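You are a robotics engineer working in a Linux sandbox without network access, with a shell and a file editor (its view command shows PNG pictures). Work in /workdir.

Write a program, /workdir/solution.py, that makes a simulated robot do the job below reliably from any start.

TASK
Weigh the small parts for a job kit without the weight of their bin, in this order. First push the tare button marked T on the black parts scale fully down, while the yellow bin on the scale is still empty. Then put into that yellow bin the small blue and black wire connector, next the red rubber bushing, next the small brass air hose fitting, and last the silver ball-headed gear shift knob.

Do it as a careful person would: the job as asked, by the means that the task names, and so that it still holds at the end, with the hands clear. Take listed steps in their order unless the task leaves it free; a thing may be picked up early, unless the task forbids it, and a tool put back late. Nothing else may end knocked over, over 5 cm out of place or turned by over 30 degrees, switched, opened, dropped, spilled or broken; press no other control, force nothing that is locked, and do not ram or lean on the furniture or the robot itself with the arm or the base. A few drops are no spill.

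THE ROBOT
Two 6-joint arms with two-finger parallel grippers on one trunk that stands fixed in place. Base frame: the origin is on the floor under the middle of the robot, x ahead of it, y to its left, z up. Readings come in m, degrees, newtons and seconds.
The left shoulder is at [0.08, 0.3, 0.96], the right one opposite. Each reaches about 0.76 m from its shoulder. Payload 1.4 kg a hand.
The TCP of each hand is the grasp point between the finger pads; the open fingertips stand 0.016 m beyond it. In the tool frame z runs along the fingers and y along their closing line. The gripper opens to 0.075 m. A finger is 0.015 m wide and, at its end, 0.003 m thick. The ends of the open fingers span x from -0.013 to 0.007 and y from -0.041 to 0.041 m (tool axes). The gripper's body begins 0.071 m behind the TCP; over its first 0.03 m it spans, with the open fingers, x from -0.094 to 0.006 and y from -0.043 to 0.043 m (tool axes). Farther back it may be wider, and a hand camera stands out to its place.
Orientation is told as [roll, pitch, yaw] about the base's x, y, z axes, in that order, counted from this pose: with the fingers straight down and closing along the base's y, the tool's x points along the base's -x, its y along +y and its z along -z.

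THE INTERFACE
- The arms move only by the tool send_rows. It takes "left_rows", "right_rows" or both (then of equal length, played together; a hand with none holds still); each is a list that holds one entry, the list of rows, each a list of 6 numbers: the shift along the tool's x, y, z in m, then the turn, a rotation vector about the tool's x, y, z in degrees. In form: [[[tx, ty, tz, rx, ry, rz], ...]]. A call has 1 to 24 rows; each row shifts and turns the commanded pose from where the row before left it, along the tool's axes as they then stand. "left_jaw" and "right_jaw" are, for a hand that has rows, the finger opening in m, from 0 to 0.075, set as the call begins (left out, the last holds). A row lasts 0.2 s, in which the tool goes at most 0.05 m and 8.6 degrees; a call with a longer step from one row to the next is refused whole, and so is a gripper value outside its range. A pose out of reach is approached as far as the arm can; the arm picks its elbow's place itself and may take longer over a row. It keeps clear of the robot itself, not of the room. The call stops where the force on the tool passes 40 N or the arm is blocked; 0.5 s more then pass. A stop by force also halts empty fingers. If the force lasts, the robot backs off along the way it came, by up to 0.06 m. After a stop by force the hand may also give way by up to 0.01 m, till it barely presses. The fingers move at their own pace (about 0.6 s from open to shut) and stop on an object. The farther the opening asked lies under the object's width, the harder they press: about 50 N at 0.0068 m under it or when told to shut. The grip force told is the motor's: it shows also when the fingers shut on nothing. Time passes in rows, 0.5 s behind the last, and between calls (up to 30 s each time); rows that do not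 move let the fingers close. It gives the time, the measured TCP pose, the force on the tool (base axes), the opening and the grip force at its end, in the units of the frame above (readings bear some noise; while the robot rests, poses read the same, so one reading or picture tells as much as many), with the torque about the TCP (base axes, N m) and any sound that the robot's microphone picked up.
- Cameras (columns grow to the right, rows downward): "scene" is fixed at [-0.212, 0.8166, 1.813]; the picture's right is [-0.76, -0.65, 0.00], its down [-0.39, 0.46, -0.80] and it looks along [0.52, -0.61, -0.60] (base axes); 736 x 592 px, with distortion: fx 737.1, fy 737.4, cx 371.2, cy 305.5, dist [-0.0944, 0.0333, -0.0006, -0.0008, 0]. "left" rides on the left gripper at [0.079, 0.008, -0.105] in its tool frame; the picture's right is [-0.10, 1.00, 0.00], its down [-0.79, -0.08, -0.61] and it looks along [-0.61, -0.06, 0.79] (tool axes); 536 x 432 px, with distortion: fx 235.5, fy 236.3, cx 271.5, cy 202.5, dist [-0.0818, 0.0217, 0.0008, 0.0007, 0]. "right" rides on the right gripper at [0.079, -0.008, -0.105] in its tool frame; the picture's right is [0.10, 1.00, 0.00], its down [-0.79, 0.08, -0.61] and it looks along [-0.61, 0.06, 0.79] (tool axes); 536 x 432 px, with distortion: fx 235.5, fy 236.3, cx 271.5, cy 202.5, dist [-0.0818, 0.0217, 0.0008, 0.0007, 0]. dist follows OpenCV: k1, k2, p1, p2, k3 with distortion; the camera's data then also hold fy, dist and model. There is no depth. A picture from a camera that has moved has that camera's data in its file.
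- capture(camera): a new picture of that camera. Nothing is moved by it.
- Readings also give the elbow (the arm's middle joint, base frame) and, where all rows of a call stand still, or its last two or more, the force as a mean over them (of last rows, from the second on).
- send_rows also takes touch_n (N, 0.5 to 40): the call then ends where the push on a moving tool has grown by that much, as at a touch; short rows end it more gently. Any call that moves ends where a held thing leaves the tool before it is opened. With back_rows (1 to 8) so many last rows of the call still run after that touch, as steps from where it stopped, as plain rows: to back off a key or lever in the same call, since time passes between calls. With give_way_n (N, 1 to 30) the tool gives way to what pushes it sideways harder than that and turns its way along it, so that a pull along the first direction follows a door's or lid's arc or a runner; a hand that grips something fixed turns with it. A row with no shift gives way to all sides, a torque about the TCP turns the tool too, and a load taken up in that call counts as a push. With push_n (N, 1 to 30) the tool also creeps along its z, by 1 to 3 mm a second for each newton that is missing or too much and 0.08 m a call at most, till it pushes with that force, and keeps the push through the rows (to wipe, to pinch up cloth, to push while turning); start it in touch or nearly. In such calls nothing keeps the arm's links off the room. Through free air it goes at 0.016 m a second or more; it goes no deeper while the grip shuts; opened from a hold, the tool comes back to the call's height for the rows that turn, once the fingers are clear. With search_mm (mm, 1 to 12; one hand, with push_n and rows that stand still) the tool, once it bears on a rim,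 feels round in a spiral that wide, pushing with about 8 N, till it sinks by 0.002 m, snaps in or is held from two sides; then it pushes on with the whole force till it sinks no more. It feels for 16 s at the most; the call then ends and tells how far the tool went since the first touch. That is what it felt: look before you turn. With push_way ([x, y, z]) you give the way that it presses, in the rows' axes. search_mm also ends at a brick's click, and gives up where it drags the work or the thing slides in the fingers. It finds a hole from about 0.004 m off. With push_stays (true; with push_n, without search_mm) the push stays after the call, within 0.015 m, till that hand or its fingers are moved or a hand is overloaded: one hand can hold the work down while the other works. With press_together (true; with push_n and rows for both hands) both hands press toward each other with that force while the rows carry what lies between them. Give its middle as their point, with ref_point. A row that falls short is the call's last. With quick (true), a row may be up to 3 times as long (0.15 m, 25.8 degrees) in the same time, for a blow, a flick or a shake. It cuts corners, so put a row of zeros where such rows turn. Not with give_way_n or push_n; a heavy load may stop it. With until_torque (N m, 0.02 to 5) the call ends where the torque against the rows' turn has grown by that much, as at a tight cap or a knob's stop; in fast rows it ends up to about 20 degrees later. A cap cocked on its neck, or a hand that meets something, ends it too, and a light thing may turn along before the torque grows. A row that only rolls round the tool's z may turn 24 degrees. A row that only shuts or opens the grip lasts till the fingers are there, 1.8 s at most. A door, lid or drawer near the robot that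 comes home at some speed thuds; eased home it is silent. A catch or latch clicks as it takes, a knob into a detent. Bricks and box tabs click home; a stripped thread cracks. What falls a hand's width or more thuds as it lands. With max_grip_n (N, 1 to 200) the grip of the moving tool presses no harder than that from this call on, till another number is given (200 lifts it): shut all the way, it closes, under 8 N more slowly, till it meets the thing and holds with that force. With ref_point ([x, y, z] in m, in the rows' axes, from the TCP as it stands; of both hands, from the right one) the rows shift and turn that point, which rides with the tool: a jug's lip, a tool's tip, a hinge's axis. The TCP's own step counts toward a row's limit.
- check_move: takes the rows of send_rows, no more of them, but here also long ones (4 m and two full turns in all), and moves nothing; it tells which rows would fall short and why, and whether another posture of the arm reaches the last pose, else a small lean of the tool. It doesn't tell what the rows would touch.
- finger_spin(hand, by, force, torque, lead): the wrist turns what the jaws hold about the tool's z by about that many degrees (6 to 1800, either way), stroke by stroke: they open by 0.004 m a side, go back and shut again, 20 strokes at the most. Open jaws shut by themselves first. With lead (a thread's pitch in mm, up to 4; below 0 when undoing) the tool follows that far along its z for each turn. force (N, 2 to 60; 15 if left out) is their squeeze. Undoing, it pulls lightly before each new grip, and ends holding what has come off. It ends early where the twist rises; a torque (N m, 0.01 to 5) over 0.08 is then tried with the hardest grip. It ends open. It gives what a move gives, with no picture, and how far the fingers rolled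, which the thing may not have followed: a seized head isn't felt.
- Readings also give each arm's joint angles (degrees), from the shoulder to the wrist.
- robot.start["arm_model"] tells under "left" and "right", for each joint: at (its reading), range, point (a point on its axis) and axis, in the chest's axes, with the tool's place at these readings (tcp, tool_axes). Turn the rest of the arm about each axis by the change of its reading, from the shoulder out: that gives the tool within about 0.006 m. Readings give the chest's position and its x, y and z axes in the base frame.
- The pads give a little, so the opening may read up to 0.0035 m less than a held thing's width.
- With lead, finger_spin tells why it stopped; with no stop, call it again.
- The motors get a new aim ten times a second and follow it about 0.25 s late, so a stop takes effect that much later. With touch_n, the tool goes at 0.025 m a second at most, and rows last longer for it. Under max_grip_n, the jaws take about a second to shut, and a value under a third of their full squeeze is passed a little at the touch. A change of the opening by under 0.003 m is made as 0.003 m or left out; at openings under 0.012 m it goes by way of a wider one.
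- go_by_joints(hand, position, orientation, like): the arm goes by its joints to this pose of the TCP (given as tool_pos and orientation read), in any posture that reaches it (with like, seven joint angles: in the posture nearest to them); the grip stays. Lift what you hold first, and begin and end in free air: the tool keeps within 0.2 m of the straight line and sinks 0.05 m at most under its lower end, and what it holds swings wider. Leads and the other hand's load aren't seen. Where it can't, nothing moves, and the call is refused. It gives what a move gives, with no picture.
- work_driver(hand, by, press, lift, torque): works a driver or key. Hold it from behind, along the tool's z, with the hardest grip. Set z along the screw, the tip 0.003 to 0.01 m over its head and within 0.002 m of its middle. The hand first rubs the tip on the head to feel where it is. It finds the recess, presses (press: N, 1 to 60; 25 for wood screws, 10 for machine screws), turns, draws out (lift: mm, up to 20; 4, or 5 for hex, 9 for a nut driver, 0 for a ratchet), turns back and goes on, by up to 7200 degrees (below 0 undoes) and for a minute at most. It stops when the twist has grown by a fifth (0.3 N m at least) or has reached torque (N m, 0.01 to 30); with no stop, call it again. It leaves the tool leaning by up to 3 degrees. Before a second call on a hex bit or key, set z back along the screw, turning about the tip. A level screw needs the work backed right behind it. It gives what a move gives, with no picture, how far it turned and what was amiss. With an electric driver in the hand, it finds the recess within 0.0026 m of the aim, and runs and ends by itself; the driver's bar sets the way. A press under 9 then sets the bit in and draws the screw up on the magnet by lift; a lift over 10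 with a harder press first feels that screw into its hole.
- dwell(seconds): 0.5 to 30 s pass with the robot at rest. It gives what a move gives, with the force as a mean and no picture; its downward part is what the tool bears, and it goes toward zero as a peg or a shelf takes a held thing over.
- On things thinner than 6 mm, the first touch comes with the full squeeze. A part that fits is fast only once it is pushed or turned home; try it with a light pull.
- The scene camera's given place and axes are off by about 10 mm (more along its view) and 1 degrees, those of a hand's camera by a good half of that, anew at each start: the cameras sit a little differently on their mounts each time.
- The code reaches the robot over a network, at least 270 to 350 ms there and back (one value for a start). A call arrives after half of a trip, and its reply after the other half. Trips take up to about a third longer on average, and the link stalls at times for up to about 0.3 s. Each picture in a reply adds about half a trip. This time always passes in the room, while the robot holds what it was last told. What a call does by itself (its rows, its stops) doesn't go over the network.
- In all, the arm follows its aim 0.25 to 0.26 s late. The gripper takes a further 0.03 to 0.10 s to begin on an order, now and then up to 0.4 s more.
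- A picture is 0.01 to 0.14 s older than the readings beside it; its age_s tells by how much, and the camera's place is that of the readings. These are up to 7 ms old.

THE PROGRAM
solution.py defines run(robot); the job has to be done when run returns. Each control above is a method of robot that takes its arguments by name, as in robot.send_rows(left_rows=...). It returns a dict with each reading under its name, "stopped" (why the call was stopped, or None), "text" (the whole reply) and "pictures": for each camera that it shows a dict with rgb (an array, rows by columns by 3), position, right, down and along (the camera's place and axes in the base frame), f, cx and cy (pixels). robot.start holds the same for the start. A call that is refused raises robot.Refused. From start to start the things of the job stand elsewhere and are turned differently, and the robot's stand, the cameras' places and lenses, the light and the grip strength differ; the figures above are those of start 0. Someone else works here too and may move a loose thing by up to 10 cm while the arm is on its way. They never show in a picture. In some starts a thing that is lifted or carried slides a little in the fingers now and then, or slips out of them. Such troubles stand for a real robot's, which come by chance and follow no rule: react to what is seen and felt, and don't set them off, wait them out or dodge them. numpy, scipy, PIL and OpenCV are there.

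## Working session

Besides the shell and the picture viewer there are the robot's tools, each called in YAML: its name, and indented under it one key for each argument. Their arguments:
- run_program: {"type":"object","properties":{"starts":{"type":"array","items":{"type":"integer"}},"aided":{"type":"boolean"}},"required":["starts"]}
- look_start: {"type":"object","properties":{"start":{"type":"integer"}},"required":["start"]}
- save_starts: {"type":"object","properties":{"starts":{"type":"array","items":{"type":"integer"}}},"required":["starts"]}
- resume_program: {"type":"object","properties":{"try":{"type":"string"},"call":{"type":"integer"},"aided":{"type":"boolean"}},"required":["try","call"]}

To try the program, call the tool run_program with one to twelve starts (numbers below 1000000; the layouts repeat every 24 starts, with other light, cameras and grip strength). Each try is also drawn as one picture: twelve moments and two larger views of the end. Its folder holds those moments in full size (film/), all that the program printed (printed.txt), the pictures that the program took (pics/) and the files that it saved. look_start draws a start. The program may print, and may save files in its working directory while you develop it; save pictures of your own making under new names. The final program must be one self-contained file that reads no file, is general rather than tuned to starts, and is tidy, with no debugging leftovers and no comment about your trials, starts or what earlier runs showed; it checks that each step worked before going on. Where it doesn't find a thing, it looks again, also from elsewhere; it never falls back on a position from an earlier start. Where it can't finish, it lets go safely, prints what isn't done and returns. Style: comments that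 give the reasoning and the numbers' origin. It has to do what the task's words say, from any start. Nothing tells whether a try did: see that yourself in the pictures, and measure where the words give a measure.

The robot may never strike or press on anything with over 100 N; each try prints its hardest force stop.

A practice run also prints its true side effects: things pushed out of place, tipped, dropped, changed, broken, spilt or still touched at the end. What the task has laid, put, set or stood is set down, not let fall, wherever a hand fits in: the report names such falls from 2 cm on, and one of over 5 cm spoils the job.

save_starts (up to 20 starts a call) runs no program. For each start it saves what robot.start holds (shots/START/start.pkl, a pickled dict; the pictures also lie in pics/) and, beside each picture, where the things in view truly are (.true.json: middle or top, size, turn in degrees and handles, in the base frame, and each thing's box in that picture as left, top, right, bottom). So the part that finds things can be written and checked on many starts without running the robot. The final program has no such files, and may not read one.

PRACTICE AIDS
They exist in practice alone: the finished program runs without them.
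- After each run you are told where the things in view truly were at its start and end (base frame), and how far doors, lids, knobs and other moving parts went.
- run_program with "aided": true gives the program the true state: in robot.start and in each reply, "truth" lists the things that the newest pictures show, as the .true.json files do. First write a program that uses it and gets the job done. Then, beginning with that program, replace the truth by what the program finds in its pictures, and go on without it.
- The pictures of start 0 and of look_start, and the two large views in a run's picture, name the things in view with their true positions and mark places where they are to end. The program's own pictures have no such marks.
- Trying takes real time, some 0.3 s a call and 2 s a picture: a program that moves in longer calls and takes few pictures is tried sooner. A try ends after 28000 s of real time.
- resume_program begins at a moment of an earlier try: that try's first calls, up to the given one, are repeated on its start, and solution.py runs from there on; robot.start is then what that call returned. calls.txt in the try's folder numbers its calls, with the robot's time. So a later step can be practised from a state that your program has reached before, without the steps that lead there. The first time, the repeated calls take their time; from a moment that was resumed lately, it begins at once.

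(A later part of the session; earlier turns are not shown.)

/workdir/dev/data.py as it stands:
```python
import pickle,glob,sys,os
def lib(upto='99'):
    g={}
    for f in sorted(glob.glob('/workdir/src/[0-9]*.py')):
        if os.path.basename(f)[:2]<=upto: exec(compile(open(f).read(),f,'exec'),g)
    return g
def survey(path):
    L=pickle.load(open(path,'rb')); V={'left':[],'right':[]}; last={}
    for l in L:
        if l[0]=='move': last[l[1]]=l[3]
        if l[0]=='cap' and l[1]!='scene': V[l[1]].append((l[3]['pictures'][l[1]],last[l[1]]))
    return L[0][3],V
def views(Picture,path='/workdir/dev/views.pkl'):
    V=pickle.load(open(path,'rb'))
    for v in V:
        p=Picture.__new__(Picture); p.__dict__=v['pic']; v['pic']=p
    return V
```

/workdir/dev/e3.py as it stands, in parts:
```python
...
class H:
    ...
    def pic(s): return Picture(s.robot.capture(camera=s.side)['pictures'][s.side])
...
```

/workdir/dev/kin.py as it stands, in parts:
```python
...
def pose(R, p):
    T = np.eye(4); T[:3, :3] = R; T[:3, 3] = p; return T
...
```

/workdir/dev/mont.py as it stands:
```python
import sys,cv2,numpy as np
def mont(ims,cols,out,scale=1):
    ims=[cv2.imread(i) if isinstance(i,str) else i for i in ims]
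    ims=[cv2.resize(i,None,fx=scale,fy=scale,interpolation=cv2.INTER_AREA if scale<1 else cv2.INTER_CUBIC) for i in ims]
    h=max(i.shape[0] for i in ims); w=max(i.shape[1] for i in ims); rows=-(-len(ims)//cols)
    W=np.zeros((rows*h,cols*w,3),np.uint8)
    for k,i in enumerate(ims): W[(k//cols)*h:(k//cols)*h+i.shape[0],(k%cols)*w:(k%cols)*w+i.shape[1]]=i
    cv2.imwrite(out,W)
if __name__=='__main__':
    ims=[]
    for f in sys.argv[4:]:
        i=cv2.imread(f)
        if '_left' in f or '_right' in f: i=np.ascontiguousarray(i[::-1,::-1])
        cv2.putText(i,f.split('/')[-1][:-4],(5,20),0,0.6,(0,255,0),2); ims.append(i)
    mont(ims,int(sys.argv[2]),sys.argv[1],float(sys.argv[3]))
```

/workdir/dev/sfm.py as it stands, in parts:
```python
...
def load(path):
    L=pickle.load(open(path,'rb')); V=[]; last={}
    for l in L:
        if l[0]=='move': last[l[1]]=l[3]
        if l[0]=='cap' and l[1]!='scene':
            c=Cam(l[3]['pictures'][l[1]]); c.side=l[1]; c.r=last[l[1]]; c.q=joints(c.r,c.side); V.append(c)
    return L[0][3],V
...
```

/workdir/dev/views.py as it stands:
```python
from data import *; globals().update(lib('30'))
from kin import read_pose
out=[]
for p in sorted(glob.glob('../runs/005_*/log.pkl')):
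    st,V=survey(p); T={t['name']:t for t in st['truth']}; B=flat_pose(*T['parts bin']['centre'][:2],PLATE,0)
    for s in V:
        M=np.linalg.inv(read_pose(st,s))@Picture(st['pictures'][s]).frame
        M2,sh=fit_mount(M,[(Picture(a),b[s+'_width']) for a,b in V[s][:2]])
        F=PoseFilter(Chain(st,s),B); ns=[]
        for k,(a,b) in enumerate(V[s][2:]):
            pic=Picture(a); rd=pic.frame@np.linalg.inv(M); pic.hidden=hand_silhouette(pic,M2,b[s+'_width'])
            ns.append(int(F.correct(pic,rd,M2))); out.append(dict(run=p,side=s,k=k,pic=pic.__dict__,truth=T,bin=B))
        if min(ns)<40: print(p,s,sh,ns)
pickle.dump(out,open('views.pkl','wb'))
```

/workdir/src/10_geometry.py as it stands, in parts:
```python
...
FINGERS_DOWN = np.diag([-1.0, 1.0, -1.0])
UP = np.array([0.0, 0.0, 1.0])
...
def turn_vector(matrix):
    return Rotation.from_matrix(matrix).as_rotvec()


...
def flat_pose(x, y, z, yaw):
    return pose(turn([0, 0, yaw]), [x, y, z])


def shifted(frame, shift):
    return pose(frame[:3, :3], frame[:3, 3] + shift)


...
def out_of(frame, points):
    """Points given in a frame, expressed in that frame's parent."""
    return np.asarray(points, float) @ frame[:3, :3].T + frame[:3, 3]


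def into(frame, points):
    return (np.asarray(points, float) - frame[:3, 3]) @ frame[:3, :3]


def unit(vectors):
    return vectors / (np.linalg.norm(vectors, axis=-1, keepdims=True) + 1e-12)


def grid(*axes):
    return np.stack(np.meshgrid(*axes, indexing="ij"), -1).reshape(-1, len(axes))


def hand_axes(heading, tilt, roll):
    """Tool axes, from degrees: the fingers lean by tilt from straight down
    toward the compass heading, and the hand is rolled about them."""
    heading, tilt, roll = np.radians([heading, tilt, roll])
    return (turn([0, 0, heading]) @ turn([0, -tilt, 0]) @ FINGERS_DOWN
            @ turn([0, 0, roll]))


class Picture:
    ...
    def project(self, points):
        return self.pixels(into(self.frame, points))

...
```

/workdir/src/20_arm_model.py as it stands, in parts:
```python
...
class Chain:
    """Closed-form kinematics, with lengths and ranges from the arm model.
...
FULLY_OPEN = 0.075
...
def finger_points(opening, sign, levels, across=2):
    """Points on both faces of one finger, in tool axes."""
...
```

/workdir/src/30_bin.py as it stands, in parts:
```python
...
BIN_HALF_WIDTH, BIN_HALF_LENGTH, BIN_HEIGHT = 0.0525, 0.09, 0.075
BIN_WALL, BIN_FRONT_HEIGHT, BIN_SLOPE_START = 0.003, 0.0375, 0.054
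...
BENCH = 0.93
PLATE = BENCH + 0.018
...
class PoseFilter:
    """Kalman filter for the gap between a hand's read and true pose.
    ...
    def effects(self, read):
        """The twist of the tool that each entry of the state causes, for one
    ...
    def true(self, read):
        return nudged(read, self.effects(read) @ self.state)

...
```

run_program:
  starts: [6]
  aided: true

```text
start 6: the program ran to its end; ended at 79 s after 63 calls; force stops 0; side effects: none; picture: runs/006_start6/film.png
truly, at the start (base frame, m): parts scale tare button middle [0.494, -0.015, 0.949], slid to -0.0 (shut 0.0, open 0.002); wire connector middle [0.511, -0.141, 0.947], turned -57.0 degrees; parts bin middle [0.598, 0.04, 0.986], turned 180.0 degrees; sway bar bushing middle [0.58, -0.168, 0.943], turned 127.0 degrees; air fitting middle [0.6, 0.196, 0.949], turned -31.0 degrees; shift knob middle [0.519, 0.195, 0.947], turned 100.0 degrees; onboard air compressor middle [0.67, -0.312, 0.984], turned -170.0 degrees; wheel cleaner bottle middle [0.577, 0.513, 1.042], turned -120.0 degrees; parts scale middle [0.58, 0.04, 0.939], turned -90.0 degrees; shop vacuum switch middle [0.582, 0.025, 0.677], turned to -0.0 degrees (shut 0.0, open 50.0); vacuum floor nozzle middle [0.694, 0.218, 0.673], turned -90.0 degrees
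truly, at the end (base frame, m): parts scale tare button middle [0.494, -0.015, 0.949], slid to -0.0 (shut 0.0, open 0.002); wire connector middle [0.511, -0.141, 0.947], turned -57.0 degrees; parts bin middle [0.598, 0.04, 0.986], turned 180.0 degrees; sway bar bushing middle [0.58, -0.168, 0.943], turned 127.0 degrees; air fitting middle [0.6, 0.196, 0.949], turned -31.0 degrees; shift knob middle [0.519, 0.195, 0.947], turned 100.0 degrees; parts scale middle [0.58, 0.04, 0.939], turned -90.0 degrees; onboard air compressor middle [0.67, -0.312, 0.984], turned -170.0 degrees; race number card middle [0.653, 0.008, 0.93], its own corners [[0.539, -0.044, 0.931], [0.735, -0.086, 0.93], [0.766, 0.06, 0.93], [0.571, 0.103, 0.93]], 100% lying open; wheel cleaner bottle middle [0.577, 0.513, 1.042], turned -120.0 degrees; sunglasses middle [0.745, -0.16, 0.95], turned -180.0 degrees; bench grinder switch middle [0.759, 0.315, 0.961], turned to -0.0 degrees (shut 0.0, open 50.0)
truly, parts that move: parts scale tare button slides from 0 (shut) to 2 (open) mm: -0 at the start, -0 to 2 on the way, -0 at the end; shop vacuum switch turns from 0 (shut) to 50 (open) degrees: -0 at the start, -0 to -0 on the way, -0 at the end; bench grinder stone turns from 0 (shut) to 360 (open) degrees: 0 at the start, 0 to 0 on the way, 0 at the end; bench grinder switch turns from 0 (shut) to 50 (open) degrees: -0 at the start, -0 to -0 on the way, -0 at the end; bench grinder wire wheel turns from 0 (shut) to 360 (open) degrees: 0 at the start, 0 to 0 on the way, 0 at the end
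[-1.2 -0.6  0.3] [-1.1 -1.3  0.3] [ 0.3 -0.9  4.5]
look 72
settle 0.7 [ 1.5 -0.7  7.9] [ 1.2 -0.4  4.6] [ 0.2 -0.5 -0.8] [-0.2  0.  -0.9] [-0.1 -0.2 -1.1]
press t 27.1 None cmd-read [ 0.7 -0.8  2.2] tip [493.5 -13.9 963.9] F [9.0, 5.1, 2.3]
press t 28.2 None cmd-read [-0.1 -0.7  1. ] tip [494.3 -13.9 962.2] F [4.1, 3.1, 1.1]
press t 29.3 None cmd-read [0.7 0.  3.9] tip [493.4 -14.7 956.2] F [3.8, 2.5, 0.6]
press t 30.4 None cmd-read [ 0.1 -0.2  4. ] tip [494.  -14.5 953.1] F [5.7, 3.5, 2.6]
press t 31.4 None cmd-read [ 0.2 -0.7  2.1] tip [493.9 -14.  952. ] F [5.6, 3.4, 3.9]
press t 32.5 None cmd-read [ 0.  -0.2 -0. ] tip [494.1 -14.5 951.1] F [4.3, 3.7, 4.6]
press t 33.6 None cmd-read [ 0.  -0.1 -2.8] tip [494.2 -14.6 951. ] F [4.0, 2.4, 3.4]
press t 34.8 None cmd-read [ 0.2 -0.3 -5.6] tip [494.  -14.3 950.8] F [1.8, 2.7, 3.8]
press t 35.8 None cmd-read [-0.1  0.2 -8.5] tip [494.4 -14.8 950.8] F [4.5, 2.3, 5.9]
up t 38.0 None cmd-read [ 0.4 -0.1 -3.7] tip [ 494.1  -14.3 1006. ] F [-1.8, -1.9, -2.2]
look 122
look 122
look 0
settle 0.7 [ 0.6  3.4 -7.7] [ 0.4  0.2 -1.6] [ 0.4  0.2 -1.5] [ 0.1 -0.3 -0.5] [ 0.1 -0.4 -0.4]
cam 39.1 t 58.8 None cmd-read [ 0.   1.6 -8.4] tip [675.7 331.6 990.1] F [-0.6, -0.1, 2.2]
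cam 35.2 t 59.9 None cmd-read [ 0.   1.9 -8.1] tip [675.6 331.3 985.8] F [-0.3, 0.0, 2.0]
cam 31.1 t 60.9 None cmd-read [ 0.5  1.8 -8.4] tip [675.1 331.4 982.2] F [1.1, 1.0, 2.2]
cam 27.2 t 62.0 None cmd-read [-0.5  1.8 -8.2] tip [676.1 331.4 977.9] F [0.5, -0.4, 1.5]
cam 23.2 t 63.0 None cmd-read [-0.4  1.4 -9.1] tip [675.9 331.8 974.9] F [-0.4, -0.8, 1.4]
cam 19.9 t 64.1 None cmd-read [-0.8  1.4 -8.9] tip [676.3 331.8 970.7] F [0.8, 0.6, 1.3]
cam 15.7 t 65.2 None cmd-read [ -0.9   1.1 -12.5] tip [676.4 332.1 970.3] F [-0.4, -1.1, 5.5]
cam 15.3 t 66.2 None cmd-read [ -1.    1.2 -16.5] tip [676.5 332.  970.3] F [1.1, 0.5, 7.0]
cam 15.1 t 67.3 None cmd-read [ -0.9   1.7 -20.1] tip [676.4 331.5 969.9] F [2.1, -0.2, 10.6]
cam 14.7 t 68.4 None cmd-read [ -0.7   1.5 -24.5] tip [676.3 331.7 970.3] F [1.5, 0.0, 10.9]
cam 14.7 t 69.5 None cmd-read [ -0.5   1.5 -29.3] tip [676.1 331.7 971.2] F [1.3, 0.7, 12.4]
cam 14.6 t 70.6 None cmd-read [ -0.2   1.4 -33.8] tip [675.9 331.8 971.8] F [0.2, -0.2, 12.9]
cam 14.4 t 71.7 None cmd-read [  0.2   1.6 -38.4] tip [675.5 331.6 972.5] F [-1.5, -0.6, 14.6]
cam 14.1 t 72.7 None cmd-read [  0.1   1.6 -42.1] tip [675.6 331.6 972.2] F [-4.2, -1.1, 16.1]
[-0.0026236  -0.00279524 -0.00015176 -0.00012267  0.00347782 -0.0002484 ]
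```

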